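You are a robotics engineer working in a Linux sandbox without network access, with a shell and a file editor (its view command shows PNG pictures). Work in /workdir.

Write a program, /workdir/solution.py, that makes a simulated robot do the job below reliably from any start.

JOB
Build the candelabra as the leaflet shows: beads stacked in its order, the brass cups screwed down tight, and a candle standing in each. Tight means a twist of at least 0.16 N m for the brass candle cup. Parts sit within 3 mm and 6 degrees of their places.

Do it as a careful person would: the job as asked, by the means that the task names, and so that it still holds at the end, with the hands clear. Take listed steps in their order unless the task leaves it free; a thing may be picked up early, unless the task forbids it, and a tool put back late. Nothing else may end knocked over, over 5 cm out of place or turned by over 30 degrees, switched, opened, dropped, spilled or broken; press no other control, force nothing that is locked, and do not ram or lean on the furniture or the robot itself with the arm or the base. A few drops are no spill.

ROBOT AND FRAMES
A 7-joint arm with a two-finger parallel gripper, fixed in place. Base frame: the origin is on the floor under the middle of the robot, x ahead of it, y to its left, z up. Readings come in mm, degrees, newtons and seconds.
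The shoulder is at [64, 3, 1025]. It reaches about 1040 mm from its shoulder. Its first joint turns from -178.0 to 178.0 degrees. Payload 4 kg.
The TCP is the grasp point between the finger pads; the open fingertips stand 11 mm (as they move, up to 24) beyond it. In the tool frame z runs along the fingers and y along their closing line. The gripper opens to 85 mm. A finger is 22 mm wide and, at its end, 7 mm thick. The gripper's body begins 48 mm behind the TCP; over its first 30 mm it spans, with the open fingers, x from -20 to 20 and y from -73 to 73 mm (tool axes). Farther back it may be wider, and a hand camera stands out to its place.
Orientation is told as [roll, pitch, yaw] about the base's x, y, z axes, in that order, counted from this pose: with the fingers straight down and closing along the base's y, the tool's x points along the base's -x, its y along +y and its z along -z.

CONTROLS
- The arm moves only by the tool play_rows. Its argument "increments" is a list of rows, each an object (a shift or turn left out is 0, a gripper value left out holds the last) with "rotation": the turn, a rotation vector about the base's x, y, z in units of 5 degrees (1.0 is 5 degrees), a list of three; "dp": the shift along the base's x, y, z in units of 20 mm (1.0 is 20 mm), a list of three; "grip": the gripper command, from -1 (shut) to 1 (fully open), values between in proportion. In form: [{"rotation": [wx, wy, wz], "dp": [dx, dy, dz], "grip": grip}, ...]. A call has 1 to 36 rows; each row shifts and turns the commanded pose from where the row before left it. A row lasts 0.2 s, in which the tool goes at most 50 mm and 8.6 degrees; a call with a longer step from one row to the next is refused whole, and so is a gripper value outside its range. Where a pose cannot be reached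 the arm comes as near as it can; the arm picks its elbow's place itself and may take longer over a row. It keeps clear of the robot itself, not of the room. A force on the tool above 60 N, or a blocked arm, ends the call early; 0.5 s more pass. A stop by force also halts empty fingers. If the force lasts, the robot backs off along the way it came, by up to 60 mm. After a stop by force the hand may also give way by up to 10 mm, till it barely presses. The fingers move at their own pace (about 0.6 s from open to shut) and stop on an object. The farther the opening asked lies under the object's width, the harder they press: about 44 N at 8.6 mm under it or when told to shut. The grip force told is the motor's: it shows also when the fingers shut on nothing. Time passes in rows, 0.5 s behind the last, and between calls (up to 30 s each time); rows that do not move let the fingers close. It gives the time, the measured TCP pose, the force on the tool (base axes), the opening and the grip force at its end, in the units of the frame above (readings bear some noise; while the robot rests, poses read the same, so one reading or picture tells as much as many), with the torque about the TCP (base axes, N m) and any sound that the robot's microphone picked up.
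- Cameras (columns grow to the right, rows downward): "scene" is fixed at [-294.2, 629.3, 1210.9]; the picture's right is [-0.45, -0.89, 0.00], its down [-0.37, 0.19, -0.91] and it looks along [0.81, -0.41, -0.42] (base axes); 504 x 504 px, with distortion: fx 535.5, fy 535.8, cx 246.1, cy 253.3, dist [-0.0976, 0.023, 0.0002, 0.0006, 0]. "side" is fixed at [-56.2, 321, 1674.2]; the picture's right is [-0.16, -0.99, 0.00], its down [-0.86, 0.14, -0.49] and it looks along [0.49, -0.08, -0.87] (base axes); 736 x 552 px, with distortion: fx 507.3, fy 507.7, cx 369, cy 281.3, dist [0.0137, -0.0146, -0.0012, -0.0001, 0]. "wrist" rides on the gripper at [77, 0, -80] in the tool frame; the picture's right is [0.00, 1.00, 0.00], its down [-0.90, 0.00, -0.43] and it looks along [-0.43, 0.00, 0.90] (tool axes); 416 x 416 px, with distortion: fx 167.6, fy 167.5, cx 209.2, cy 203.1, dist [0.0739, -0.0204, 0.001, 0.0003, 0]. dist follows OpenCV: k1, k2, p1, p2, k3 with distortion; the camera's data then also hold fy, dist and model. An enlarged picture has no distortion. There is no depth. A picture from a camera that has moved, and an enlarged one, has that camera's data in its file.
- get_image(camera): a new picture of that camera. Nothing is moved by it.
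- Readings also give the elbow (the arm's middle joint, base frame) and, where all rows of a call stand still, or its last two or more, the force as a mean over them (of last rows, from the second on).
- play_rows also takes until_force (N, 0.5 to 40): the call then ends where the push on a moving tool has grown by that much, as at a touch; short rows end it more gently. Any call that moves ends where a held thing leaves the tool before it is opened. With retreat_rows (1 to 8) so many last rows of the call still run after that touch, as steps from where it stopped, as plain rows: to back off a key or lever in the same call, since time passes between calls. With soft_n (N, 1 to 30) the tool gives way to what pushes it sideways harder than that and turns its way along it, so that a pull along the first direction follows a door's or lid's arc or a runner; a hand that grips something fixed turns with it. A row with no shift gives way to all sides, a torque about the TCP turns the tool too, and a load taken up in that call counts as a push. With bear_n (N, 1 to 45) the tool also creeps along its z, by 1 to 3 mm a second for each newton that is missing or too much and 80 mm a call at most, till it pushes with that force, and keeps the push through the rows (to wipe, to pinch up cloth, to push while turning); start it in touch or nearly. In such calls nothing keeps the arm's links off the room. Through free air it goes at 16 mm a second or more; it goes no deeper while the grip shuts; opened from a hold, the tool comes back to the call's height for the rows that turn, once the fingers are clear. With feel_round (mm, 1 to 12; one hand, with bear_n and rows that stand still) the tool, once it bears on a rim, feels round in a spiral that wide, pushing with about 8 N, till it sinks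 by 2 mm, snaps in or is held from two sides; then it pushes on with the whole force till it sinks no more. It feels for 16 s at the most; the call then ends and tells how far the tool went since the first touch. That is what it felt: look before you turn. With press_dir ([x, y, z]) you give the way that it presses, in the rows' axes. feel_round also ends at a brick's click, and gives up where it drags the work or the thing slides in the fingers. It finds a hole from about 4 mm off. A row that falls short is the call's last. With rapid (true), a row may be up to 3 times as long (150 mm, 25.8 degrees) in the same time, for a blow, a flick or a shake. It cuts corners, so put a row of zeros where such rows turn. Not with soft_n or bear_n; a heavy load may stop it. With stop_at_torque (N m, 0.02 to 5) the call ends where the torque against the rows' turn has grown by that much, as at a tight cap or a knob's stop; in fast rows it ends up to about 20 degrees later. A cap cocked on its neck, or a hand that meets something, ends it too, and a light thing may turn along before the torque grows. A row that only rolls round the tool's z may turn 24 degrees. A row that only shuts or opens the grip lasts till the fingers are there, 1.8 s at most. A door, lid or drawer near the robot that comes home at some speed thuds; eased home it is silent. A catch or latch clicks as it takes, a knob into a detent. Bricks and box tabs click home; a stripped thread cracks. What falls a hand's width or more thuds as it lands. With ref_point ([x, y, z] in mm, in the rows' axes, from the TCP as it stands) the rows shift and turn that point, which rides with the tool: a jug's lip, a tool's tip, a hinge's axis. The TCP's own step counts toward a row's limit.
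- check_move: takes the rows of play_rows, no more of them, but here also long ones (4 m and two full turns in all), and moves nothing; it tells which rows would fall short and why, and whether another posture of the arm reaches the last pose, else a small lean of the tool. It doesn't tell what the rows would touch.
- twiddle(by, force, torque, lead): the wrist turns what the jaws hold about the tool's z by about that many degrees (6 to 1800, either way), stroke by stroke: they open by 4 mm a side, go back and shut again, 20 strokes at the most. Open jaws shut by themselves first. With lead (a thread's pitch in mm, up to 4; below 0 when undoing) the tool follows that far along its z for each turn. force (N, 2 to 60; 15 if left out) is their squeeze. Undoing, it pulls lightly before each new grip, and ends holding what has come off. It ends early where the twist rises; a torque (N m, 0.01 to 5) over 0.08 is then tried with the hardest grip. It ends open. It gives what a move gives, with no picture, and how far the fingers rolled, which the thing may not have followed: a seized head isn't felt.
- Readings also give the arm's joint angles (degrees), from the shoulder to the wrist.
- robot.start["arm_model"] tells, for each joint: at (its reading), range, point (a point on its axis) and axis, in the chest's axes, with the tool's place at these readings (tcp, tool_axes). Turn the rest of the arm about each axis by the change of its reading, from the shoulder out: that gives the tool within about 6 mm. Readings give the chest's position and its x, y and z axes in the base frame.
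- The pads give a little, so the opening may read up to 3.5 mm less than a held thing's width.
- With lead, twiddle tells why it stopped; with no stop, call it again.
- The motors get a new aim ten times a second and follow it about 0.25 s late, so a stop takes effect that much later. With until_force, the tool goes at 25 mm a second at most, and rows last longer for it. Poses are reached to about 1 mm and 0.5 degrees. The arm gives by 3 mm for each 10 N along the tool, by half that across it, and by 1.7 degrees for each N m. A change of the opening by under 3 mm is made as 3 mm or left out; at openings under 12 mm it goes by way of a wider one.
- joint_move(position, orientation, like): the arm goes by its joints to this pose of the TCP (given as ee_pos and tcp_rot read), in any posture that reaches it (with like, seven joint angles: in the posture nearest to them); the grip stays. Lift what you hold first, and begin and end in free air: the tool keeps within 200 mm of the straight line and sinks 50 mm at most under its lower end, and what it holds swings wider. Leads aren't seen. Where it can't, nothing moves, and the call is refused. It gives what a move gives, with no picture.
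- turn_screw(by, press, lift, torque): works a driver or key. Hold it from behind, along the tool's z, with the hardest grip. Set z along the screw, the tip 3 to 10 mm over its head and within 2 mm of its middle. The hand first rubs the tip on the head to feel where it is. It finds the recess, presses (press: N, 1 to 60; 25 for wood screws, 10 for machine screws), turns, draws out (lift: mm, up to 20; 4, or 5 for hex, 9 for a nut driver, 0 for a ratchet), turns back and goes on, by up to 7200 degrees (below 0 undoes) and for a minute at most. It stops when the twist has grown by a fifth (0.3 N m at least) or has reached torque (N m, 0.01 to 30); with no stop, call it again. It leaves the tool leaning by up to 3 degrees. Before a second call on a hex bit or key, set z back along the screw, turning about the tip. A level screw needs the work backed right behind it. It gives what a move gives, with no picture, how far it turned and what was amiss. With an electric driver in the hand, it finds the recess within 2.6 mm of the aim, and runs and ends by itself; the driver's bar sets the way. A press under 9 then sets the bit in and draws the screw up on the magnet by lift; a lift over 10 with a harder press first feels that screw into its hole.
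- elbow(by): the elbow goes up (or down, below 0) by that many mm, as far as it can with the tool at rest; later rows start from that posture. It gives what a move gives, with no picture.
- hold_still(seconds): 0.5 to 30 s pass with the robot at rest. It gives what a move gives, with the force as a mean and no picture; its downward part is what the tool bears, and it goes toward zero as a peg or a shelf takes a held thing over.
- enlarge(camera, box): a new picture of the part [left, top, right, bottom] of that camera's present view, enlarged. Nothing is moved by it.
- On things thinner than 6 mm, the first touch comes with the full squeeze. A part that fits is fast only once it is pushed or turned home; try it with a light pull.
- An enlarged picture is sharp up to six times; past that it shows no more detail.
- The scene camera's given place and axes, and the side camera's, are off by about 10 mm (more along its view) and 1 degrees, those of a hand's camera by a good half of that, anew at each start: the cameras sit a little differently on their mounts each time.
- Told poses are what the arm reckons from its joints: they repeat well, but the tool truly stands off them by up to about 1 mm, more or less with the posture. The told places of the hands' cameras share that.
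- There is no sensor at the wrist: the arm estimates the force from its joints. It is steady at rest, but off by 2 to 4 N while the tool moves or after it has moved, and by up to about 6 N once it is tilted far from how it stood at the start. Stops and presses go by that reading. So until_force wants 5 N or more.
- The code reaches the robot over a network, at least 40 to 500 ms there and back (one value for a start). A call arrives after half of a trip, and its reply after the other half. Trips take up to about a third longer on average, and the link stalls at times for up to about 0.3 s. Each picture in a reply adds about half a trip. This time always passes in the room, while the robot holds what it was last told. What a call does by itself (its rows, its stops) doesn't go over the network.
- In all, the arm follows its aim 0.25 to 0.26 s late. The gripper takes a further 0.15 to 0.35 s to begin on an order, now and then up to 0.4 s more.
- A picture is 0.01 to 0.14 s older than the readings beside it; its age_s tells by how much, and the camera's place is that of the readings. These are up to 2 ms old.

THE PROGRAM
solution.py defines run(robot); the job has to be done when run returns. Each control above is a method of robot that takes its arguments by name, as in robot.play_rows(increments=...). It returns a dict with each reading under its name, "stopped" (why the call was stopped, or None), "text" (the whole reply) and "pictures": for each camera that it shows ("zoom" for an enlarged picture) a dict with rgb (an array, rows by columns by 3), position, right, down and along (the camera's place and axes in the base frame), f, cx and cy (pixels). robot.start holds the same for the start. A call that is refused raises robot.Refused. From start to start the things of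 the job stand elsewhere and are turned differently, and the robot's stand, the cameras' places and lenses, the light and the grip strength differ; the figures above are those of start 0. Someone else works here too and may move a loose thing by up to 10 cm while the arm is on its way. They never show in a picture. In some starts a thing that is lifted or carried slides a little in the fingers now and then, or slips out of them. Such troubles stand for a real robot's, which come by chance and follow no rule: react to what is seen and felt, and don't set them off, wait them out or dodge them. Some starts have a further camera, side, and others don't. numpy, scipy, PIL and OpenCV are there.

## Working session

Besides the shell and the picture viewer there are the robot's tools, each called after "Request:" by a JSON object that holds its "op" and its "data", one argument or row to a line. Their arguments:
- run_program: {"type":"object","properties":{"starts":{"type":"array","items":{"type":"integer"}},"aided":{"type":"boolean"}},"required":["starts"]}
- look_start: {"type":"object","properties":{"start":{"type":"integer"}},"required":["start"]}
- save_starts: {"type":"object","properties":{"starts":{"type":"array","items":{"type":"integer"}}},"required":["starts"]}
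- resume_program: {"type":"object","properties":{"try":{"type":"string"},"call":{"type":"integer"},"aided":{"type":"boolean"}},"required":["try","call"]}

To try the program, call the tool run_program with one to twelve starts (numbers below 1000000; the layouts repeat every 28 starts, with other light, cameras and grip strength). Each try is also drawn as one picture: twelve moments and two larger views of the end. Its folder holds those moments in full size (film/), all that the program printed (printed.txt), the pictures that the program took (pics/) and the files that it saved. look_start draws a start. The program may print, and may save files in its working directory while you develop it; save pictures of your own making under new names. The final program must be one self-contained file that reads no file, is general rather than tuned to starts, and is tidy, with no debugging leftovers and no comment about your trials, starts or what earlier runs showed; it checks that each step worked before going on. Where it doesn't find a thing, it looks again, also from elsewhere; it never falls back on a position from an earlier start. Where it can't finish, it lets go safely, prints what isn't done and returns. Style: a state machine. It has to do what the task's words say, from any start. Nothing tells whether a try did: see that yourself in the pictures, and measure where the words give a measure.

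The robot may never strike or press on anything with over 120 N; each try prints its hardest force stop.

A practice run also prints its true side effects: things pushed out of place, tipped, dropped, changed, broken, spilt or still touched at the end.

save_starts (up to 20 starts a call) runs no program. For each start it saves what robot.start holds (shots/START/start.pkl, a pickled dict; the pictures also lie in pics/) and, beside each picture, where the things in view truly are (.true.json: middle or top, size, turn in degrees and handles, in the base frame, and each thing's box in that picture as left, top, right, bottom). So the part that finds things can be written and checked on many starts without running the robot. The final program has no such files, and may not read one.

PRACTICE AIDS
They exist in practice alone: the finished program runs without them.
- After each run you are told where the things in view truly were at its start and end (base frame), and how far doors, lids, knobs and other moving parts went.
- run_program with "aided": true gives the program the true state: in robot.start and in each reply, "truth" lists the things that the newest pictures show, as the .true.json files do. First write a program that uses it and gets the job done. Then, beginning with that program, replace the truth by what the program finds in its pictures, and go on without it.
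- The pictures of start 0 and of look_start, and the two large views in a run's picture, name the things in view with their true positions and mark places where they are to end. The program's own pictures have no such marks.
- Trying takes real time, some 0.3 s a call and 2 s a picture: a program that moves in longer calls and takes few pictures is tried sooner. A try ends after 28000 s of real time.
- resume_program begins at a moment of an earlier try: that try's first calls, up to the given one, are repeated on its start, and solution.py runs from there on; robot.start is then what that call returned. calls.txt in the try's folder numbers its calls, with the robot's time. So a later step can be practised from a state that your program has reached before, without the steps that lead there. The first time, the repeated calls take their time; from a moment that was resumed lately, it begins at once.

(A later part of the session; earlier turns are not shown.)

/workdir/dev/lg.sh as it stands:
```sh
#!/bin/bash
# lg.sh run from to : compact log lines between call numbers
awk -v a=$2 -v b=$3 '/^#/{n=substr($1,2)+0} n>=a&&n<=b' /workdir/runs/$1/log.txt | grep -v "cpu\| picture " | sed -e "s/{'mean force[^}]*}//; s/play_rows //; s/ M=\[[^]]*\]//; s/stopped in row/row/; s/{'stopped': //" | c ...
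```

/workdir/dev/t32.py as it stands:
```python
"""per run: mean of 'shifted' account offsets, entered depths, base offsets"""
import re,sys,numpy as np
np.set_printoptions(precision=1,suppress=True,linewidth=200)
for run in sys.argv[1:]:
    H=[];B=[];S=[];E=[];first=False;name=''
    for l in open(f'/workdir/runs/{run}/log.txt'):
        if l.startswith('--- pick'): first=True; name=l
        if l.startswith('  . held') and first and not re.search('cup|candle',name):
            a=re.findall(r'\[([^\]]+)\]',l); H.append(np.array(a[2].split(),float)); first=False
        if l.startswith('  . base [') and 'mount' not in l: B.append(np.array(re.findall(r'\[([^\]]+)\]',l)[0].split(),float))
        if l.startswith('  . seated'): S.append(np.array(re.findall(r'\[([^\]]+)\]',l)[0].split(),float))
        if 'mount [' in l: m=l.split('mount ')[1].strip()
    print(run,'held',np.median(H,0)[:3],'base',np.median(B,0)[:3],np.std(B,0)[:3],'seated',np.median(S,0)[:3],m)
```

Request:
{"op": "run_program", "data": {
  "starts": [30,32,44,45,48,49,50,53,54,55],
  "aided": true
}}

```text
start 30: the program ran to its end; ended at 1208 s after 629 calls; force stops 0; side effects: none; picture: runs/032_start30/film.png
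truly, at the start (base frame, mm): candelabra base middle [616.0, 237.0, 827.0], turned -62.0 degrees; teal cone bead middle [789.0, 81.0, 761.0], turned 53.0 degrees; yellow ball bead middle [831.0, -39.0, 763.0], turned 10.0 degrees; red disc bead middle [204.0, 363.0, 757.0], turned 38.0 degrees; purple hexagon bead middle [482.0, 145.0, 759.0], turned -65.0 degrees; pink ball bead middle [263.0, 400.0, 763.0], turned 132.0 degrees; green cube bead middle [920.0, 63.0, 762.0], turned 55.0 degrees; orange disc bead middle [226.0, 483.0, 753.0], turned -17.0 degrees; blue ball bead middle [614.0, 418.0, 763.0], turned 82.0 degrees; red cone bead middle [612.0, -1.0, 761.0], turned -47.0 degrees; yellow cube bead middle [411.0, 528.0, 762.0], turned -121.0 degrees; blue disc bead middle [738.0, -169.0, 755.0], turned -72.0 degrees; white hexagon bead middle [540.0, 496.0, 759.0], turned -84.0 degrees; candle middle [543.0, 134.0, 805.0], turned -45.0 degrees; candle middle [582.0, 95.0, 805.0], turned -45.0 degrees; candle middle [621.0, 57.0, 805.0], turned -45.0 degrees
truly, at the end (base frame, mm): candelabra base middle [615.0, 237.0, 827.0], turned -62.0 degrees; teal cone bead middle [568.0, 326.0, 793.0], turned 99.0 degrees; yellow ball bead middle [568.0, 326.0, 819.0], turned 37.0 degrees; red disc bead middle [568.0, 325.0, 841.0], turned -37.0 degrees; purple hexagon bead middle [615.0, 237.0, 791.0], turned -60.0 degrees; pink ball bead middle [616.0, 237.0, 815.0], turned 104.0 degrees; green cube bead middle [615.0, 237.0, 842.0], turned 28.0 degrees; orange disc bead middle [615.0, 238.0, 863.0], turned -125.0 degrees; blue ball bead middle [615.0, 237.0, 885.0], turned 61.0 degrees; red cone bead middle [662.0, 149.0, 793.0], turned -78.0 degrees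; yellow cube bead middle [662.0, 149.0, 818.0], turned -152.0 degrees; blue disc bead middle [662.0, 149.0, 839.0], turned -40.0 degrees; white hexagon bead middle [662.0, 149.0, 857.0], turned -62.0 degrees; candle middle [568.0, 325.0, 915.0], turned -17.0 degrees; candle middle [662.0, 149.0, 933.0], turned -30.0 degrees; candle middle [615.0, 237.0, 965.0], turned -19.0 degrees
done: teal cone on the short rod
done: purple hexagon on the tall rod
done: red cone on the medium rod
done: yellow ball on the short rod
done: pink ball on the tall rod
[152] pick, yellow cube on the medium rod: it has been moved
[156] look, yellow cube on the medium rod: it has been moved
done: yellow cube on the medium rod
done: red disc on the short rod
done: green cube on the tall rod
done: blue disc on the medium rod
done: orange disc on the tall rod
done: white hexagon on the medium rod
done: blue ball on the tall rod
done: cup on the short rod
done: cup on the medium rod
done: cup on the tall rod
done: candle on the short rod
done: candle on the medium rod
done: candle on the tall rod
The candelabra is built.
t 1208.1 calls 629 cpu 128

start 32: the program ran to its end; ended at 1270 s after 653 calls; force stops 0; side effects: none; picture: runs/032_start32/film.png
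truly, at the start (base frame, mm): candelabra base middle [565.0, 429.0, 827.0], turned 154.0 degrees; teal cone bead middle [380.0, 237.0, 761.0], turned -95.0 degrees; yellow ball bead middle [610.0, 175.0, 763.0], turned 19.0 degrees; red disc bead middle [178.0, 361.0, 753.0], turned -69.0 degrees; purple hexagon bead middle [561.0, 225.0, 759.0], turned -144.0 degrees; pink ball bead middle [228.0, 573.0, 763.0], turned 66.0 degrees; green cube bead middle [787.0, 197.0, 762.0], turned 109.0 degrees; orange disc bead middle [454.0, 318.0, 757.0], turned -159.0 degrees; blue ball bead middle [491.0, 266.0, 763.0], turned -43.0 degrees; red cone bead middle [849.0, 118.0, 761.0], turned 16.0 degrees; yellow cube bead middle [273.0, 505.0, 762.0], turned 94.0 degrees; blue disc bead middle [531.0, 74.0, 757.0], turned 36.0 degrees; white hexagon bead middle [232.0, 302.0, 755.0], turned 7.0 degrees; candle middle [472.0, 205.0, 805.0], turned -45.0 degrees; candle middle [511.0, 166.0, 805.0], turned -45.0 degrees; candle middle [550.0, 127.0, 805.0], turned -45.0 degrees
truly, at the end (base frame, mm): candelabra base middle [565.0, 429.0, 827.0], turned 154.0 degrees; teal cone bead middle [655.0, 386.0, 793.0], turned -160.0 degrees; yellow ball bead middle [655.0, 386.0, 819.0], turned 55.0 degrees; red disc bead middle [655.0, 386.0, 841.0], turned 12.0 degrees; purple hexagon bead middle [565.0, 429.0, 791.0], turned -150.0 degrees; pink ball bead middle [565.0, 429.0, 815.0], turned 24.0 degrees; green cube bead middle [565.0, 429.0, 842.0], turned 154.0 degrees; orange disc bead middle [565.0, 429.0, 863.0], turned -131.0 degrees; blue ball bead middle [565.0, 429.0, 885.0], turned -41.0 degrees; red cone bead middle [475.0, 473.0, 793.0], turned 66.0 degrees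; yellow cube bead middle [475.0, 473.0, 818.0], turned 64.0 degrees; blue disc bead middle [475.0, 472.0, 839.0], turned 63.0 degrees; white hexagon bead middle [475.0, 472.0, 857.0], turned -86.0 degrees; candle middle [655.0, 386.0, 915.0], turned -23.0 degrees; candle middle [475.0, 472.0, 933.0], turned 4.0 degrees; candle middle [565.0, 429.0, 965.0], turned -25.0 degrees
[55] carry, teal cone on the short rod: stopped in row 5: the held thing left the tool; the commanded pose is now the measured one
done: teal cone on the short rod
[88] pick, purple hexagon on the tall rod: the jaws closed to 0.0 mm
[94] look, purple hexagon on the tall rod: it has been moved
done: purple hexagon on the tall rod
done: red cone on the medium rod
done: yellow ball on the short rod
done: pink ball on the tall rod
done: yellow cube on the medium rod
done: red disc on the short rod
done: green cube on the tall rod
done: blue disc on the medium rod
done: orange disc on the tall rod
done: white hexagon on the medium rod
done: blue ball on the tall rod
done: cup on the short rod
done: cup on the medium rod
done: cup on the tall rod
done: candle on the short rod
done: candle on the medium rod
done: candle on the tall rod
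The candelabra is built.
t 1269.5 calls 653 cpu 138

start 44: the program ran to its end; ended at 1222 s after 565 calls; force stops 0; side effects: none; picture: runs/032_start44/film.png
truly, at the start (base frame, mm): candelabra base middle [570.0, 331.0, 827.0], turned -45.0 degrees; teal cone bead middle [692.0, 356.0, 759.0], turned 13.0 degrees; yellow ball bead middle [720.0, 48.0, 763.0], turned 159.0 degrees; red disc bead middle [193.0, 347.0, 754.0], turned -159.0 degrees; purple hexagon bead middle [565.0, -21.0, 757.0], turned 156.0 degrees; pink ball bead middle [434.0, 299.0, 763.0], turned -150.0 degrees; green cube bead middle [862.0, 104.0, 762.0], turned -86.0 degrees; orange disc bead middle [463.0, 532.0, 757.0], turned 20.0 degrees; blue ball bead middle [321.0, 628.0, 763.0], turned -158.0 degrees; red cone bead middle [499.0, 35.0, 757.0], turned -65.0 degrees; yellow cube bead middle [316.0, 514.0, 762.0], turned 108.0 degrees; blue disc bead middle [773.0, 223.0, 757.0], turned -118.0 degrees; white hexagon bead middle [371.0, 406.0, 759.0], turned -170.0 degrees; candle middle [496.0, 179.0, 805.0], turned -45.0 degrees; candle middle [535.0, 140.0, 805.0], turned -45.0 degrees; candle middle [574.0, 101.0, 805.0], turned -45.0 degrees
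truly, at the end (base frame, mm): candelabra base middle [570.0, 331.0, 827.0], turned -45.0 degrees; teal cone bead middle [500.0, 402.0, 793.0], turned 16.0 degrees; yellow ball bead middle [499.0, 401.0, 819.0], turned -154.0 degrees; red disc bead middle [500.0, 402.0, 841.0], turned -144.0 degrees; purple hexagon bead middle [570.0, 331.0, 791.0], turned -45.0 degrees; pink ball bead middle [570.0, 331.0, 815.0], turned -155.0 degrees; green cube bead middle [571.0, 331.0, 842.0], turned -45.0 degrees; orange disc bead middle [570.0, 331.0, 863.0], turned 7.0 degrees; blue ball bead middle [570.0, 332.0, 885.0], turned 171.0 degrees; red cone bead middle [641.0, 261.0, 793.0], turned 102.0 degrees; yellow cube bead middle [641.0, 261.0, 818.0], turned 45.0 degrees; blue disc bead middle [641.0, 260.0, 839.0], turned -83.0 degrees; white hexagon bead middle [641.0, 261.0, 857.0], turned -105.0 degrees; candle middle [499.0, 401.0, 915.0], turned 1.0 degrees; candle middle [641.0, 260.0, 933.0], turned -15.0 degrees; candle middle [570.0, 331.0, 965.0], turned -31.0 degrees
done: teal cone on the short rod
done: purple hexagon on the tall rod
done: red cone on the medium rod
done: yellow ball on the short rod
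done: pink ball on the tall rod
done: yellow cube on the medium rod
done: red disc on the short rod
done: green cube on the tall rod
[216] carry, blue disc on the medium rod: stopped in row 5: the held thing left the tool; the commanded pose is now the measured one
done: blue disc on the medium rod
done: orange disc on the tall rod
done: white hexagon on the medium rod
done: blue ball on the tall rod
done: cup on the short rod
done: cup on the medium rod
done: cup on the tall rod
done: candle on the short rod
done: candle on the medium rod
done: candle on the tall rod
The candelabra is built.
t 1221.9 calls 565 cpu 127

start 45: the program ran to its end; ended at 1109 s after 573 calls; force stops 0; side effects: none; picture: runs/032_start45/film.png
truly, at the start (base frame, mm): candelabra base middle [545.0, 456.0, 827.0], turned 101.0 degrees; teal cone bead middle [748.0, 280.0, 761.0], turned -19.0 degrees; yellow ball bead middle [606.0, 218.0, 763.0], turned -129.0 degrees; red disc bead middle [421.0, 307.0, 757.0], turned 136.0 degrees; purple hexagon bead middle [664.0, 193.0, 759.0], turned -36.0 degrees; pink ball bead middle [176.0, 616.0, 763.0], turned -102.0 degrees; green cube bead middle [504.0, 144.0, 762.0], turned 54.0 degrees; orange disc bead middle [269.0, 464.0, 757.0], turned -87.0 degrees; blue ball bead middle [327.0, 605.0, 763.0], turned 145.0 degrees; red cone bead middle [579.0, 24.0, 759.0], turned 27.0 degrees; yellow cube bead middle [267.0, 375.0, 762.0], turned 19.0 degrees; blue disc bead middle [434.0, 171.0, 756.0], turned -152.0 degrees; white hexagon bead middle [225.0, 535.0, 759.0], turned 47.0 degrees; candle middle [463.0, 266.0, 805.0], turned -44.0 degrees; candle middle [502.0, 228.0, 805.0], turned -44.0 degrees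; candle middle [542.0, 189.0, 805.0], turned -44.0 degrees
truly, at the end (base frame, mm): candelabra base middle [544.0, 456.0, 827.0], turned 101.0 degrees; teal cone bead middle [563.0, 359.0, 793.0], turned 4.0 degrees; yellow ball bead middle [563.0, 358.0, 819.0], turned -63.0 degrees; red disc bead middle [563.0, 358.0, 841.0], turned 74.0 degrees; purple hexagon bead middle [544.0, 457.0, 791.0], turned 41.0 degrees; pink ball bead middle [544.0, 456.0, 815.0], turned -137.0 degrees; green cube bead middle [543.0, 456.0, 842.0], turned 102.0 degrees; orange disc bead middle [543.0, 456.0, 863.0], turned -94.0 degrees; blue ball bead middle [543.0, 456.0, 885.0], turned 123.0 degrees; red cone bead middle [524.0, 555.0, 793.0], turned 45.0 degrees; yellow cube bead middle [524.0, 555.0, 818.0], turned 11.0 degrees; blue disc bead middle [524.0, 554.0, 839.0], turned 10.0 degrees; white hexagon bead middle [524.0, 554.0, 857.0], turned 42.0 degrees; candle middle [563.0, 358.0, 915.0], turned -3.0 degrees; candle middle [524.0, 554.0, 933.0], turned -6.0 degrees; candle middle [544.0, 456.0, 965.0], turned -16.0 degrees
done: teal cone on the short rod
done: purple hexagon on the tall rod
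done: red cone on the medium rod
done: yellow ball on the short rod
done: pink ball on the tall rod
done: yellow cube on the medium rod
done: red disc on the short rod
done: green cube on the tall rod
done: blue disc on the medium rod
done: orange disc on the tall rod
done: white hexagon on the medium rod
done: blue ball on the tall rod
done: cup on the short rod
done: cup on the medium rod
[450] look, cup on the tall rod: it has been moved
done: cup on the tall rod
done: candle on the short rod
done: candle on the medium rod
done: candle on the tall rod
The candelabra is built.
t 1109.1 calls 573 cpu 121

start 48: the program ran to its end; ended at 1282 s after 614 calls; force stops 0; side effects: none; picture: runs/032_start48/film.png
truly, at the start (base frame, mm): candelabra base middle [582.0, 392.0, 827.0], turned -45.0 degrees; teal cone bead middle [764.0, 181.0, 761.0], turned -131.0 degrees; yellow ball bead middle [629.0, 234.0, 763.0], turned -61.0 degrees; red disc bead middle [289.0, 630.0, 757.0], turned 14.0 degrees; purple hexagon bead middle [776.0, 281.0, 759.0], turned -111.0 degrees; pink ball bead middle [438.0, 227.0, 763.0], turned -38.0 degrees; green cube bead middle [697.0, -77.0, 757.0], turned 108.0 degrees; orange disc bead middle [393.0, 638.0, 757.0], turned -126.0 degrees; blue ball bead middle [362.0, 315.0, 763.0], turned 125.0 degrees; red cone bead middle [713.0, -2.0, 761.0], turned -151.0 degrees; yellow cube bead middle [168.0, 562.0, 758.0], turned 34.0 degrees; blue disc bead middle [593.0, 76.0, 757.0], turned 120.0 degrees; white hexagon bead middle [182.0, 451.0, 759.0], turned 2.0 degrees; candle middle [508.0, 240.0, 805.0], turned -45.0 degrees; candle middle [547.0, 202.0, 805.0], turned -45.0 degrees; candle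 middle [585.0, 163.0, 805.0], turned -45.0 degrees
truly, at the end (base frame, mm): candelabra base middle [582.0, 393.0, 827.0], turned -45.0 degrees; teal cone bead middle [512.0, 465.0, 793.0], turned -72.0 degrees; yellow ball bead middle [512.0, 465.0, 819.0], turned -42.0 degrees; red disc bead middle [512.0, 464.0, 841.0], turned 15.0 degrees; purple hexagon bead middle [582.0, 394.0, 791.0], turned -45.0 degrees; pink ball bead middle [582.0, 393.0, 815.0], turned -47.0 degrees; green cube bead middle [582.0, 393.0, 842.0], turned -133.0 degrees; orange disc bead middle [582.0, 393.0, 863.0], turned -138.0 degrees; blue ball bead middle [582.0, 393.0, 885.0], turned 105.0 degrees; red cone bead middle [653.0, 322.0, 793.0], turned -101.0 degrees; yellow cube bead middle [652.0, 322.0, 818.0], turned -47.0 degrees; blue disc bead middle [652.0, 322.0, 839.0], turned 134.0 degrees; white hexagon bead middle [652.0, 322.0, 857.0], turned -46.0 degrees; candle middle [512.0, 464.0, 915.0], turned -4.0 degrees; candle middle [652.0, 322.0, 933.0], turned -33.0 degrees; candle middle [582.0, 393.0, 965.0], turned -33.0 degrees
done: teal cone on the short rod
[90] pick, purple hexagon on the tall rod: it has been moved
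[94] look, purple hexagon on the tall rod: it has been moved
done: purple hexagon on the tall rod
done: red cone on the medium rod
done: yellow ball on the short rod
done: pink ball on the tall rod
done: yellow cube on the medium rod
done: red disc on the short rod
done: green cube on the tall rod
done: blue disc on the medium rod
done: orange disc on the tall rod
done: white hexagon on the medium rod
done: blue ball on the tall rod
done: cup on the short rod
done: cup on the medium rod
done: cup on the tall rod
done: candle on the short rod
done: candle on the medium rod
done: candle on the tall rod
The candelabra is built.
t 1282.3 calls 614 cpu 176

start 49: the program ran to its end; ended at 1264 s after 607 calls; force stops 0; side effects: none; picture: runs/032_start49/film.png
truly, at the start (base frame, mm): candelabra base middle [602.0, 365.0, 827.0], turned -43.0 degrees; teal cone bead middle [923.0, 90.0, 761.0], turned 72.0 degrees; yellow ball bead middle [833.0, 81.0, 763.0], turned 53.0 degrees; red disc bead middle [472.0, 138.0, 757.0], turned -126.0 degrees; purple hexagon bead middle [633.0, 161.0, 759.0], turned -38.0 degrees; pink ball bead middle [347.0, 326.0, 763.0], turned 50.0 degrees; green cube bead middle [808.0, 148.0, 762.0], turned -44.0 degrees; orange disc bead middle [296.0, 432.0, 757.0], turned 3.0 degrees; blue ball bead middle [428.0, 313.0, 763.0], turned -72.0 degrees; red cone bead middle [542.0, 19.0, 759.0], turned 118.0 degrees; yellow cube bead middle [260.0, 382.0, 762.0], turned 142.0 degrees; blue disc bead middle [787.0, -29.0, 757.0], turned 61.0 degrees; white hexagon bead middle [437.0, 210.0, 759.0], turned -148.0 degrees; candle middle [559.0, 132.0, 805.0], turned -44.0 degrees; candle middle [598.0, 94.0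, 805.0], turned -44.0 degrees; candle middle [637.0, 55.0, 805.0], turned -44.0 degrees
truly, at the end (base frame, mm): candelabra base middle [602.0, 365.0, 827.0], turned -43.0 degrees; teal cone bead middle [528.0, 432.0, 793.0], turned 130.0 degrees; yellow ball bead middle [528.0, 433.0, 819.0], turned 103.0 degrees; red disc bead middle [528.0, 433.0, 841.0], turned -51.0 degrees; purple hexagon bead middle [601.0, 365.0, 791.0], turned -44.0 degrees; pink ball bead middle [602.0, 365.0, 815.0], turned 28.0 degrees; green cube bead middle [602.0, 365.0, 842.0], turned -43.0 degrees; orange disc bead middle [602.0, 365.0, 863.0], turned -10.0 degrees; blue ball bead middle [602.0, 365.0, 885.0], turned -45.0 degrees; red cone bead middle [675.0, 298.0, 793.0], turned -74.0 degrees; yellow cube bead middle [675.0, 298.0, 818.0], turned 137.0 degrees; blue disc bead middle [676.0, 298.0, 839.0], turned 55.0 degrees; white hexagon bead middle [676.0, 298.0, 857.0], turned -103.0 degrees; candle middle [528.0, 433.0, 915.0], turned 4.0 degrees; candle middle [675.0, 298.0, 933.0], turned -11.0 degrees; candle middle [602.0, 365.0, 965.0], turned -16.0 degrees
done: teal cone on the short rod
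done: purple hexagon on the tall rod
done: red cone on the medium rod
done: yellow ball on the short rod
[139] thread, pink ball on the tall rod: it stopped 2.7 mm into its way in
done: pink ball on the tall rod
[163] carry, yellow cube on the medium rod: stopped in row 11: the held thing left the tool; the commanded pose is now the measured one
done: yellow cube on the medium rod
done: red disc on the short rod
[219] carry, green cube on the tall rod: stopped in row 5: the held thing left the tool; the commanded pose is now the measured one
done: green cube on the tall rod
done: blue disc on the medium rod
done: orange disc on the tall rod
[295] carry, white hexagon on the medium rod: stopped in row 1: the held thing left the tool; the commanded pose is now the measured one
done: white hexagon on the medium rod
done: blue ball on the tall rod
done: cup on the short rod
done: cup on the medium rod
done: cup on the tall rod
done: candle on the short rod
done: candle on the medium rod
done: candle on the tall rod
The candelabra is built.
t 1263.8 calls 607 cpu 133

start 50: the program ran to its end; ended at 1252 s after 565 calls; force stops 0; side effects: none; picture: runs/032_start50/film.png
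truly, at the start (base frame, mm): candelabra base middle [435.0, 440.0, 827.0], turned 140.0 degrees; teal cone bead middle [358.0, 202.0, 761.0], turned -130.0 degrees; yellow ball bead middle [665.0, 242.0, 763.0], turned -2.0 degrees; red disc bead middle [184.0, 542.0, 757.0], turned -157.0 degrees; purple hexagon bead middle [581.0, 145.0, 759.0], turned -46.0 degrees; pink ball bead middle [316.0, 303.0, 763.0], turned 88.0 degrees; green cube bead middle [635.0, 65.0, 762.0], turned 7.0 degrees; orange disc bead middle [267.0, 351.0, 757.0], turned -143.0 degrees; blue ball bead middle [167.0, 418.0, 763.0], turned -13.0 degrees; red cone bead middle [755.0, 204.0, 761.0], turned 157.0 degrees; yellow cube bead middle [323.0, 145.0, 753.0], turned 75.0 degrees; blue disc bead middle [409.0, 127.0, 756.0], turned -52.0 degrees; white hexagon bead middle [295.0, 631.0, 759.0], turned -171.0 degrees; candle middle [408.0, 252.0, 805.0], turned -43.0 degrees; candle middle [448.0, 214.0, 805.0], turned -43.0 degrees; candle middle [488.0, 176.0, 805.0], turned -43.0 degrees
truly, at the end (base frame, mm): candelabra base middle [435.0, 439.0, 827.0], turned 140.0 degrees; teal cone bead middle [511.0, 375.0, 793.0], turned -172.0 degrees; yellow ball bead middle [511.0, 374.0, 819.0], turned 20.0 degrees; red disc bead middle [512.0, 374.0, 841.0], turned 165.0 degrees; purple hexagon bead middle [435.0, 439.0, 791.0], turned -43.0 degrees; pink ball bead middle [435.0, 439.0, 815.0], turned 119.0 degrees; green cube bead middle [435.0, 439.0, 842.0], turned 44.0 degrees; orange disc bead middle [435.0, 439.0, 863.0], turned -112.0 degrees; blue ball bead middle [435.0, 439.0, 885.0], turned -52.0 degrees; red cone bead middle [358.0, 503.0, 793.0], turned -133.0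 degrees; yellow cube bead middle [358.0, 504.0, 818.0], turned 50.0 degrees; blue disc bead middle [359.0, 504.0, 839.0], turned 174.0 degrees; white hexagon bead middle [359.0, 504.0, 857.0], turned 79.0 degrees; candle middle [511.0, 374.0, 915.0], turned -10.0 degrees; candle middle [358.0, 503.0, 933.0], turned 20.0 degrees; candle middle [435.0, 439.0, 965.0], turned -10.0 degrees
done: teal cone on the short rod
done: purple hexagon on the tall rod
done: red cone on the medium rod
done: yellow ball on the short rod
done: pink ball on the tall rod
done: yellow cube on the medium rod
done: red disc on the short rod
[189] pick, green cube on the tall rod: it has been moved
[193] look, green cube on the tall rod: it has been moved
done: green cube on the tall rod
done: blue disc on the medium rod
done: orange disc on the tall rod
done: white hexagon on the medium rod
done: blue ball on the tall rod
done: cup on the short rod
done: cup on the medium rod
done: cup on the tall rod
done: candle on the short rod
done: candle on the medium rod
done: candle on the tall rod
The candelabra is built.
t 1252.1 calls 565 cpu 108

start 53: the program ran to its end; ended at 1145 s after 593 calls; force stops 0; side effects: none; picture: runs/032_start53/film.png
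truly, at the start (base frame, mm): candelabra base middle [585.0, 388.0, 827.0], turned 98.0 degrees; teal cone bead middle [845.0, 200.0, 761.0], turned 139.0 degrees; yellow ball bead middle [621.0, 81.0, 763.0], turned -6.0 degrees; red disc bead middle [285.0, 631.0, 757.0], turned 108.0 degrees; purple hexagon bead middle [755.0, 279.0, 759.0], turned 65.0 degrees; pink ball bead middle [289.0, 458.0, 763.0], turned -103.0 degrees; green cube bead middle [513.0, 92.0, 757.0], turned -23.0 degrees; orange disc bead middle [341.0, 687.0, 757.0], turned 144.0 degrees; blue ball bead middle [171.0, 545.0, 763.0], turned -107.0 degrees; red cone bead middle [740.0, 11.0, 761.0], turned 29.0 degrees; yellow cube bead middle [390.0, 250.0, 762.0], turned 125.0 degrees; blue disc bead middle [730.0, 138.0, 757.0], turned 2.0 degrees; white hexagon bead middle [224.0, 408.0, 759.0], turned -59.0 degrees; candle middle [503.0, 249.0, 805.0], turned -45.0 degrees; candle middle [542.0, 210.0, 805.0], turned -45.0 degrees; candle middle [581.0, 172.0, 805.0], turned -45.0 degrees
truly, at the end (base frame, mm): candelabra base middle [585.0, 388.0, 827.0], turned 98.0 degrees; teal cone bead middle [598.0, 289.0, 793.0], turned 145.0 degrees; yellow ball bead middle [598.0, 289.0, 819.0], turned 0.0 degrees; red disc bead middle [598.0, 289.0, 841.0], turned 57.0 degrees; purple hexagon bead middle [584.0, 388.0, 791.0], turned 37.0 degrees; pink ball bead middle [585.0, 388.0, 815.0], turned -146.0 degrees; green cube bead middle [585.0, 388.0, 842.0], turned 7.0 degrees; orange disc bead middle [585.0, 388.0, 863.0], turned 72.0 degrees; blue ball bead middle [584.0, 388.0, 885.0], turned -159.0 degrees; red cone bead middle [571.0, 487.0, 793.0], turned 40.0 degrees;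 yellow cube bead middle [571.0, 487.0, 818.0], turned 8.0 degrees; blue disc bead middle [571.0, 487.0, 839.0], turned -47.0 degrees; white hexagon bead middle [571.0, 487.0, 857.0], turned -22.0 degrees; candle middle [598.0, 289.0, 915.0], turned -22.0 degrees; candle middle [571.0, 487.0, 933.0], turned -23.0 degrees; candle middle [584.0, 388.0, 965.0], turned -22.0 degrees
done: teal cone on the short rod
done: purple hexagon on the tall rod
done: red cone on the medium rod
done: yellow ball on the short rod
done: pink ball on the tall rod
done: yellow cube on the medium rod
done: red disc on the short rod
done: green cube on the tall rod
done: blue disc on the medium rod
done: orange disc on the tall rod
done: white hexagon on the medium rod
done: blue ball on the tall rod
done: cup on the short rod
done: cup on the medium rod
done: cup on the tall rod
done: candle on the short rod
done: candle on the medium rod
done: candle on the tall rod
The candelabra is built.
t 1144.7 calls 593 cpu 105

start 54: the program ran to its end; ended at 1306 s after 642 calls; force stops 0; side effects: none; picture: runs/032_start54/film.png
truly, at the start (base frame, mm): candelabra base middle [633.0, 378.0, 827.0], turned -34.0 degrees; teal cone bead middle [593.0, 234.0, 761.0], turned 85.0 degrees; yellow ball bead middle [844.0, 134.0, 763.0], turned 42.0 degrees; red disc bead middle [102.0, 455.0, 757.0], turned 90.0 degrees; purple hexagon bead middle [396.0, 270.0, 759.0], turned -129.0 degrees; pink ball bead middle [404.0, 367.0, 763.0], turned -117.0 degrees; green cube bead middle [643.0, -43.0, 762.0], turned -25.0 degrees; orange disc bead middle [194.0, 565.0, 757.0], turned -50.0 degrees; blue ball bead middle [389.0, 556.0, 763.0], turned -176.0 degrees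; red cone bead middle [801.0, 26.0, 752.0], turned 151.0 degrees; yellow cube bead middle [316.0, 238.0, 762.0], turned -150.0 degrees; blue disc bead middle [683.0, 129.0, 757.0], turned 91.0 degrees; white hexagon bead middle [149.0, 502.0, 759.0], turned 46.0 degrees; candle middle [465.0, 210.0, 805.0], turned -42.0 degrees; candle middle [506.0, 173.0, 805.0], turned -42.0 degrees; candle middle [546.0, 136.0, 805.0], turned -42.0 degrees
truly, at the end (base frame, mm): candelabra base middle [633.0, 377.0, 827.0], turned -34.0 degrees; teal cone bead middle [550.0, 433.0, 793.0], turned 86.0 degrees; yellow ball bead middle [549.0, 433.0, 819.0], turned 64.0 degrees; red disc bead middle [549.0, 433.0, 841.0], turned 94.0 degrees; purple hexagon bead middle [633.0, 377.0, 791.0], turned -94.0 degrees; pink ball bead middle [632.0, 377.0, 815.0], turned 157.0 degrees; green cube bead middle [632.0, 377.0, 842.0], turned 56.0 degrees; orange disc bead middle [632.0, 377.0, 863.0], turned -66.0 degrees; blue ball bead middle [632.0, 377.0, 885.0], turned 148.0 degrees; red cone bead middle [715.0, 322.0, 793.0], turned -169.0 degrees; yellow cube bead middle [716.0, 321.0, 818.0], turned 146.0 degrees; blue disc bead middle [716.0, 322.0, 839.0], turned 103.0 degrees; white hexagon bead middle [716.0, 322.0, 857.0], turned 28.0 degrees; candle middle [549.0, 432.0, 915.0], turned -19.0 degrees; candle middle [716.0, 321.0, 933.0], turned -33.0 degrees; candle middle [633.0, 377.0, 965.0], turned -36.0 degrees
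done: teal cone on the short rod
done: purple hexagon on the tall rod
done: red cone on the medium rod
done: yellow ball on the short rod
done: pink ball on the tall rod
done: yellow cube on the medium rod
done: red disc on the short rod
done: green cube on the tall rod
done: blue disc on the medium rod
done: orange disc on the tall rod
done: white hexagon on the medium rod
done: blue ball on the tall rod
done: cup on the short rod
done: cup on the medium rod
done: cup on the tall rod
done: candle on the short rod
done: candle on the medium rod
done: candle on the tall rod
The candelabra is built.
t 1305.7 calls 642 cpu 113

start 55: the program ran to its end; ended at 1267 s after 604 calls; force stops 0; side effects: none; picture: runs/032_start55/film.png
truly, at the start (base frame, mm): candelabra base middle [619.0, 72.0, 827.0], turned 94.0 degrees; teal cone bead middle [454.0, -308.0, 761.0], turned 94.0 degrees; yellow ball bead middle [452.0, -444.0, 754.0], turned -139.0 degrees; red disc bead middle [346.0, 260.0, 756.0], turned -5.0 degrees; purple hexagon bead middle [632.0, -228.0, 759.0], turned 64.0 degrees; pink ball bead middle [441.0, 374.0, 763.0], turned 90.0 degrees; green cube bead middle [495.0, -68.0, 762.0], turned 72.0 degrees; orange disc bead middle [384.0, 167.0, 757.0], turned -179.0 degrees; blue ball bead middle [647.0, 345.0, 763.0], turned 70.0 degrees; red cone bead middle [536.0, -341.0, 761.0], turned -78.0 degrees; yellow cube bead middle [468.0, 427.0, 758.0], turned 93.0 degrees; blue disc bead middle [351.0, -62.0, 757.0], turned 59.0 degrees; white hexagon bead middle [492.0, 72.0, 759.0], turned -152.0 degrees; candle middle [431.0, -42.0, 805.0], turned -91.0 degrees; candle middle [431.0, -96.0, 805.0], turned -91.0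 degrees; candle middle [430.0, -151.0, 805.0], turned -91.0 degrees
truly, at the end (base frame, mm): candelabra base middle [618.0, 72.0, 827.0], turned 93.0 degrees; teal cone bead middle [624.0, -28.0, 793.0], turned 163.0 degrees; yellow ball bead middle [624.0, -28.0, 819.0], turned -76.0 degrees; red disc bead middle [624.0, -29.0, 841.0], turned 177.0 degrees; purple hexagon bead middle [618.0, 72.0, 791.0], turned 94.0 degrees; pink ball bead middle [618.0, 71.0, 815.0], turned 54.0 degrees; green cube bead middle [618.0, 72.0, 842.0], turned 93.0 degrees; orange disc bead middle [618.0, 72.0, 863.0], turned 159.0 degrees; blue ball bead middle [618.0, 72.0, 885.0], turned 39.0 degrees; red cone bead middle [612.0, 171.0, 793.0], turned 3.0 degrees; yellow cube bead middle [612.0, 171.0, 818.0], turned 4.0 degrees; blue disc bead middle [612.0, 171.0, 839.0], turned 150.0 degrees; white hexagon bead middle [612.0, 171.0, 857.0], turned 153.0 degrees; candle middle [624.0, -28.0, 915.0], turned -43.0 degrees; candle middle [612.0, 171.0, 933.0], turned -27.0 degrees; candle middle [619.0, 71.0, 965.0], turned -73.0 degrees
done: teal cone on the short rod
done: purple hexagon on the tall rod
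done: red cone on the medium rod
done: yellow ball on the short rod
done: pink ball on the tall rod
[165] thread, yellow cube on the medium rod: it stopped 2.9 mm into its way in
[172] thread, yellow cube on the medium rod: it stopped 3.4 mm into its way in
done: yellow cube on the medium rod
done: red disc on the short rod
done: green cube on the tall rod
done: blue disc on the medium rod
done: orange disc on the tall rod
done: white hexagon on the medium rod
done: blue ball on the tall rod
done: cup on the short rod
done: cup on the medium rod
done: cup on the tall rod
done: candle on the short rod
done: candle on the medium rod
done: candle on the tall rod
The candelabra is built.
t 1266.8 calls 604 cpu 106
```

```bash
cd /workdir; for r in runs/032_*; do echo -n "$r "; awk '/^--- check/{n=$3" "$4} /seated/{ if (n ~ /cube|hexagon/) print n, $0; n=""}' $r/log.txt | sed -e 's/ . seated//; s/\]//' | awk '{printf "%s%s:%s(%s) ", substr($1,1,1), substr($2,1,1), $NF, $3}'; echo; done; python dev/t32.py $(ls runs | grep 032_)
```

```text
runs/032_start30 ph:1.74(0.86) yc:0.02(0.9) gc:0.03(0.97) wh:0.18(1.0) 
runs/032_start32 ph:-5.01(0.8) yc:0.01(0.91) gc:0.1(0.9) wh:-0.12(1.0) 
runs/032_start44 ph:-0.52(0.86) yc:0.03(0.91) gc:0.44(0.9) wh:0.18(1.0) 
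runs/032_start45 ph:-0.19(0.89) yc:0.23(0.9) gc:0.13(0.93) wh:0.33(1.0) 
runs/032_start48 ph:0.23(0.87) yc:-1.09(0.98) gc:2.29(0.91) wh:-0.43(1.0) 
runs/032_start49 ph:-1.(0.89) yc:-0.2(0.93) gc:0.05(0.89) wh:-1.7(0.84) 
runs/032_start50 ph:-2.48(0.86) yc:0.82(0.91) gc:-5.13(0.91) wh:-0.22(1.0) 
runs/032_start53 ph:-0.73(0.85) yc:0.18(0.92) gc:-0.45(0.89) wh:0.11(0.99) 
runs/032_start54 ph:-1.25(0.87) yc:-0.66(0.87) gc:0.35(0.9) wh:0.01(1.0) 
runs/032_start55 ph:1.28(0.84) yc:-0.13(0.89) gc:5.57(0.72) gc:0.64(0.93) wh:0.02(0.99) 
032_start30 held [ 0.1  0.2 -0.4] base [0.1 0.3 0.3] [0.3 0.2 0.2] seated [ 0.  -0.   0.4] [-1.18  3.1   3.49 -0.13  0.27 -0.33]
032_start32 held [ 0.3  0.1 -1.2] base [-0.1  0.   0.5] [0.2 0.3 0.2] seated [ 0.1 -0.1  0.7] [-0.49 -7.17 12.07 -0.1  -0.04  0.82]
032_start44 held [-0.2  0.3  0.1] base [-0.2 -0.2 -0.1] [0.1 0.1 0.1] seated [ 0.1 -0.   0.4] [ 4.86 -1.31  3.99  0.05 -0.21  0.04]
032_start45 held [ 0.1  0.1 -0.2] base [-0.1  0.1  0.3] [0.4 0.2 0.2] seated [-0.  -0.1  0.5] [  1.58  -9.11 -20.52   0.02   0.26  -0.69]
032_start48 held [-0.2  0.   0.3] base [ 0.1 -0.1  0.1] [0.1 0.3 0.1] seated [0.  0.  0.8] [ 0.2   4.98  0.54 -0.24  0.18 -0.11]
032_start49 held [-0.2  0.2 -0.9] base [-0.3  0.  -0.2] [0.2 0.3 0.2] seated [ 0.2 -0.1  0.8] [ 3.89 -2.1   7.75 -0.42  0.3  -0.18]
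032_start50 held [-0.5  0.1 -0.1] base [-0.3 -0.   0.1] [0.2 0.5 0.2] seated [ 0.  -0.   0.5] [ 4.23 -2.37 -0.2  -0.08  0.02  0.13]
032_start53 held [ 0.1  0.3 -0.3] base [-0.1  0.2  0.1] [0.2 0.2 0.2] seated [ 0.1 -0.1  0.4] [ 1.34 -0.86  0.71 -0.31  0.44  0.35]
032_start54 held [-0.4  0.   1.2] base [0.2 0.1 0.5] [0.3 0.4 0.1] seated [ 0.  -0.1  0.9] [-0.39  5.5   6.8   0.6   0.3   0.07]
032_start55 held [-0.5  0.3  0. ] base [ 0.1 -0.1  0.2] [0.2 0.2 0.2] seated [-0.  -0.1  0.4] [ 0.88 -2.81 -5.76 -0.21  0.69 -0.13]
```

```bash
cd /workdir; dev/lg.sh 032_start50 186 214 230
```

```text
#186 5 t=380.3 p=[582.4, -1.8, 857.4] r=[0.1, 37.8, -128.4] F=[-0.4, -0.8, -0.4] w=85.2 g=0.0 q=[-40, 41, -29, 108, -40, 27, 106]  
  . stock green cube 0.9 63.83 [634.87  64.42 761.4 ] [-0.01  0.    1.  ]
--- pick green cube on the tall rod (call 187, t 380.3)
  . grasp 0.79 0.0 [ 0.    0.   12.71] 77.0
#188 11 t=384.8 p=[633.8, 63.7, 825.4] r=[0.2, 0.3, -173.6] F=[-0.4, -0.5, -0.8] w=46.0 g=0.1 q=[17, 49, 21, 76, -18, 58, 13]  
  . confirm 0.0 [634.87  64.42 761.3 ] [ 0.    0.   -0.09  0.02  0.02 -0.  ]
!!! it has been moved
--- recover green cube on the tall rod (call 189, t 384.8)
--- look green cube on the tall rod (call 189, t 384.8)
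#190 3 t=387.4 p=[634.7, 64.5, 910.1] r=[0.1, 0.2, -173.5] F=[-0.8, 0.2, -1.3] w=85.2 g=0.1 q=[18, 43, 22, 69, -16, 70, 11]  
#192 5 t=390.0 p=[562.7, 121.7, 878.7] r=[29.0, 25.7, -166.9] F=[-0.3, -1.5, 0.4] w=85.2 g=0.1 q=[69, 44, 54, 109, 2, 25, -25]  
  . stock green cube 0.86 56.62 [575.32  23.83 761.55] [-0.    0.01  1.  ]
!!! it has been moved
--- recover green cube on the tall rod (call 193, t 390.0)
--- look green cube on the tall rod (call 193, t 390.0)
#194 elbow 0 t=394.5 p=[563.0, 121.4, 878.8] r=[29.1, 25.7, -166.9] F=[0.7, -1.9, 0.3] w=85.2 g=0.1 q=[45, 35, 16, 108, 51, 36, -68] {'out of reach, approached as fa': 'row 1'} {'by': 250}
#195 3 t=395.9 p=[539.1, 63.4, 922.2] r=[14.4, 14.0, -175.4] F=[0.0, -0.2, -1.2] w=85.2 g=0.0 q=[10, 25, -12, 103, 32, 47, -39]  
#197 6 t=398.8 p=[511.9, -53.9, 897.6] r=[-29.0, 25.8, 175.8] F=[-0.3, 0.4, -1.1] w=85.2 g=0.1 q=[-70, 42, -58, 116, -3, 25, 30]  
  . stock green cube 0.82 59.15 [575.16  23.66 761.2 ] [-0.01 -0.02  1.  ]
--- pick green cube on the tall rod (call 198, t 398.8)
  . grasp 0.87 0.0 [ 0.    0.   12.71] 77.0
#199 elbow 0 t=403.4 p=[511.9, -53.4, 897.4] r=[-29.1, 25.7, 175.7] F=[0.6, -0.4, -1.1] w=85.2 g=0.1 q=[-41, 29, -13, 117, -53, 40, 76] {'out of reach, approached as fa': 'row 1'} {'by': 250}
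#200 5 t=405.3 p=[574.5, 21.3, 826.1] r=[-1.0, 0.5, -177.7] F=[0.9, -0.8, -0.6] w=46.0 g=0.0 q=[17, 42, 25, 91, -23, 51, 19]  
  . confirm 0.98 [575.08  23.82 761.62] [-0.08  0.16  0.42 -1.07 -0.04  0.31]
#202 1 t=406.7 p=[573.9, 23.6, 825.2] r=[0.2, 0.6, -177.0] F=[0.3, -0.2, -1.0] w=46.0 g=0.1 q=[18, 42, 26, 91, -22, 51, 19]  
#203 13 t=410.1 p=[575.3, 23.7, 774.2] r=[0.2, 0.6, -177.0] F=[-0.8, -0.1, -1.1] w=46.0 g=0.0 q=[17, 47, 23, 93, -24, 44, 20]  {'until_force': 9.0}
#204 1 t=412.1 p=[575.3, 23.8, 774.3] r=[0.2, 0.6, -177.0] F=[-0.4, 0.2, -0.8] w=30.0 g=25.1 q=[17, 47, 23, 93, -24, 44, 20]  
#205 3 t=413.5 p=[575.6, 23.8, 810.3] r=[0.2, 0.6, -177.0] F=[-1.1, -0.2, -2.4] w=30.0 g=24.7 q=[18, 44, 24, 92, -22, 49, 19]  
--- carry green cube on the tall rod (call 205, t 413.5)
#206 18 t=418.0 p=[435.4, 441.3, 951.1] r=[0.1, 0.3, -130.0] F=[-0.4, -1.1, -0.3] w=30.0 g=24.7 q=[57, 41, 15, 65, -10, 75, 7]  
  . held 69 0.9 [-0.6  0.4 -0.4  0.4] 62 0.87 [-0.2  0.4 -0.8  0.5] 72 0.86 [-1.1  0.4  0.1  0.3] 72 0.85 [-1.3  0.4  0.2  0.5]
  . base [-0.19 -0.23 -0.21  0.   -0.01 -0.01]
--- thread green cube on the tall rod (call 208, t 418.0)
#209 2 t=420.5 p=[435.9, 440.3, 934.6] r=[0.5, 0.0, -130.0] F=[0.3, -0.4, -0.6] w=30.0 g=24.6 q=[57, 42, 15, 66, -10, 73, 7]  
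#210 1 t=421.5 p=[435.9, 439.4, 935.4] r=[0.1, -0.3, -129.5] F=[-0.6, -0.4, -0.9] w=30.0 g=25.0 q=[57, 42, 15, 66, -10, 74, 8]  
#211 10 t=424.3 p=[436.0, 439.9, 924.2] r=[0.1, -0.4, -129.5] F=[-0.2, 0.0, -1.3] w=30.0 g=24.1 q=[57, 42, 14, 67, -10, 72, 8]  {'until_force': 6.0}
  . entered 6.72
#212 13 t=427.7 p=[435.5, 440.0, 860.6] r=[0.1, -0.4, -130.0] F=[0.4, 0.1, 0.2] w=30.0 g=24.9 q=[56, 46, 13, 72, -11, 63, 8]  {'until_force': 8.0}
--- let_go green cube on the tall rod (call 212, t 427.7)
#213 1 t=429.1 p=[435.7, 440.2, 861.0] r=[0.1, -0.3, -130.0] F=[0.4, 0.1, 0.3] w=41.2 g=0.1 q=[56, 46, 13, 72, -11, 63, 8]  
#214 4 t=430.8 p=[436.0, 439.5, 950.4] r=[0.5, -0.2, -130.0] F=[-0.8, 0.0, -1.0] w=41.2 g=0.1 q=[57, 41, 16, 65, -10, 76, 7]  
--- check green cube on the tall rod (call 214, t 430.8)
```

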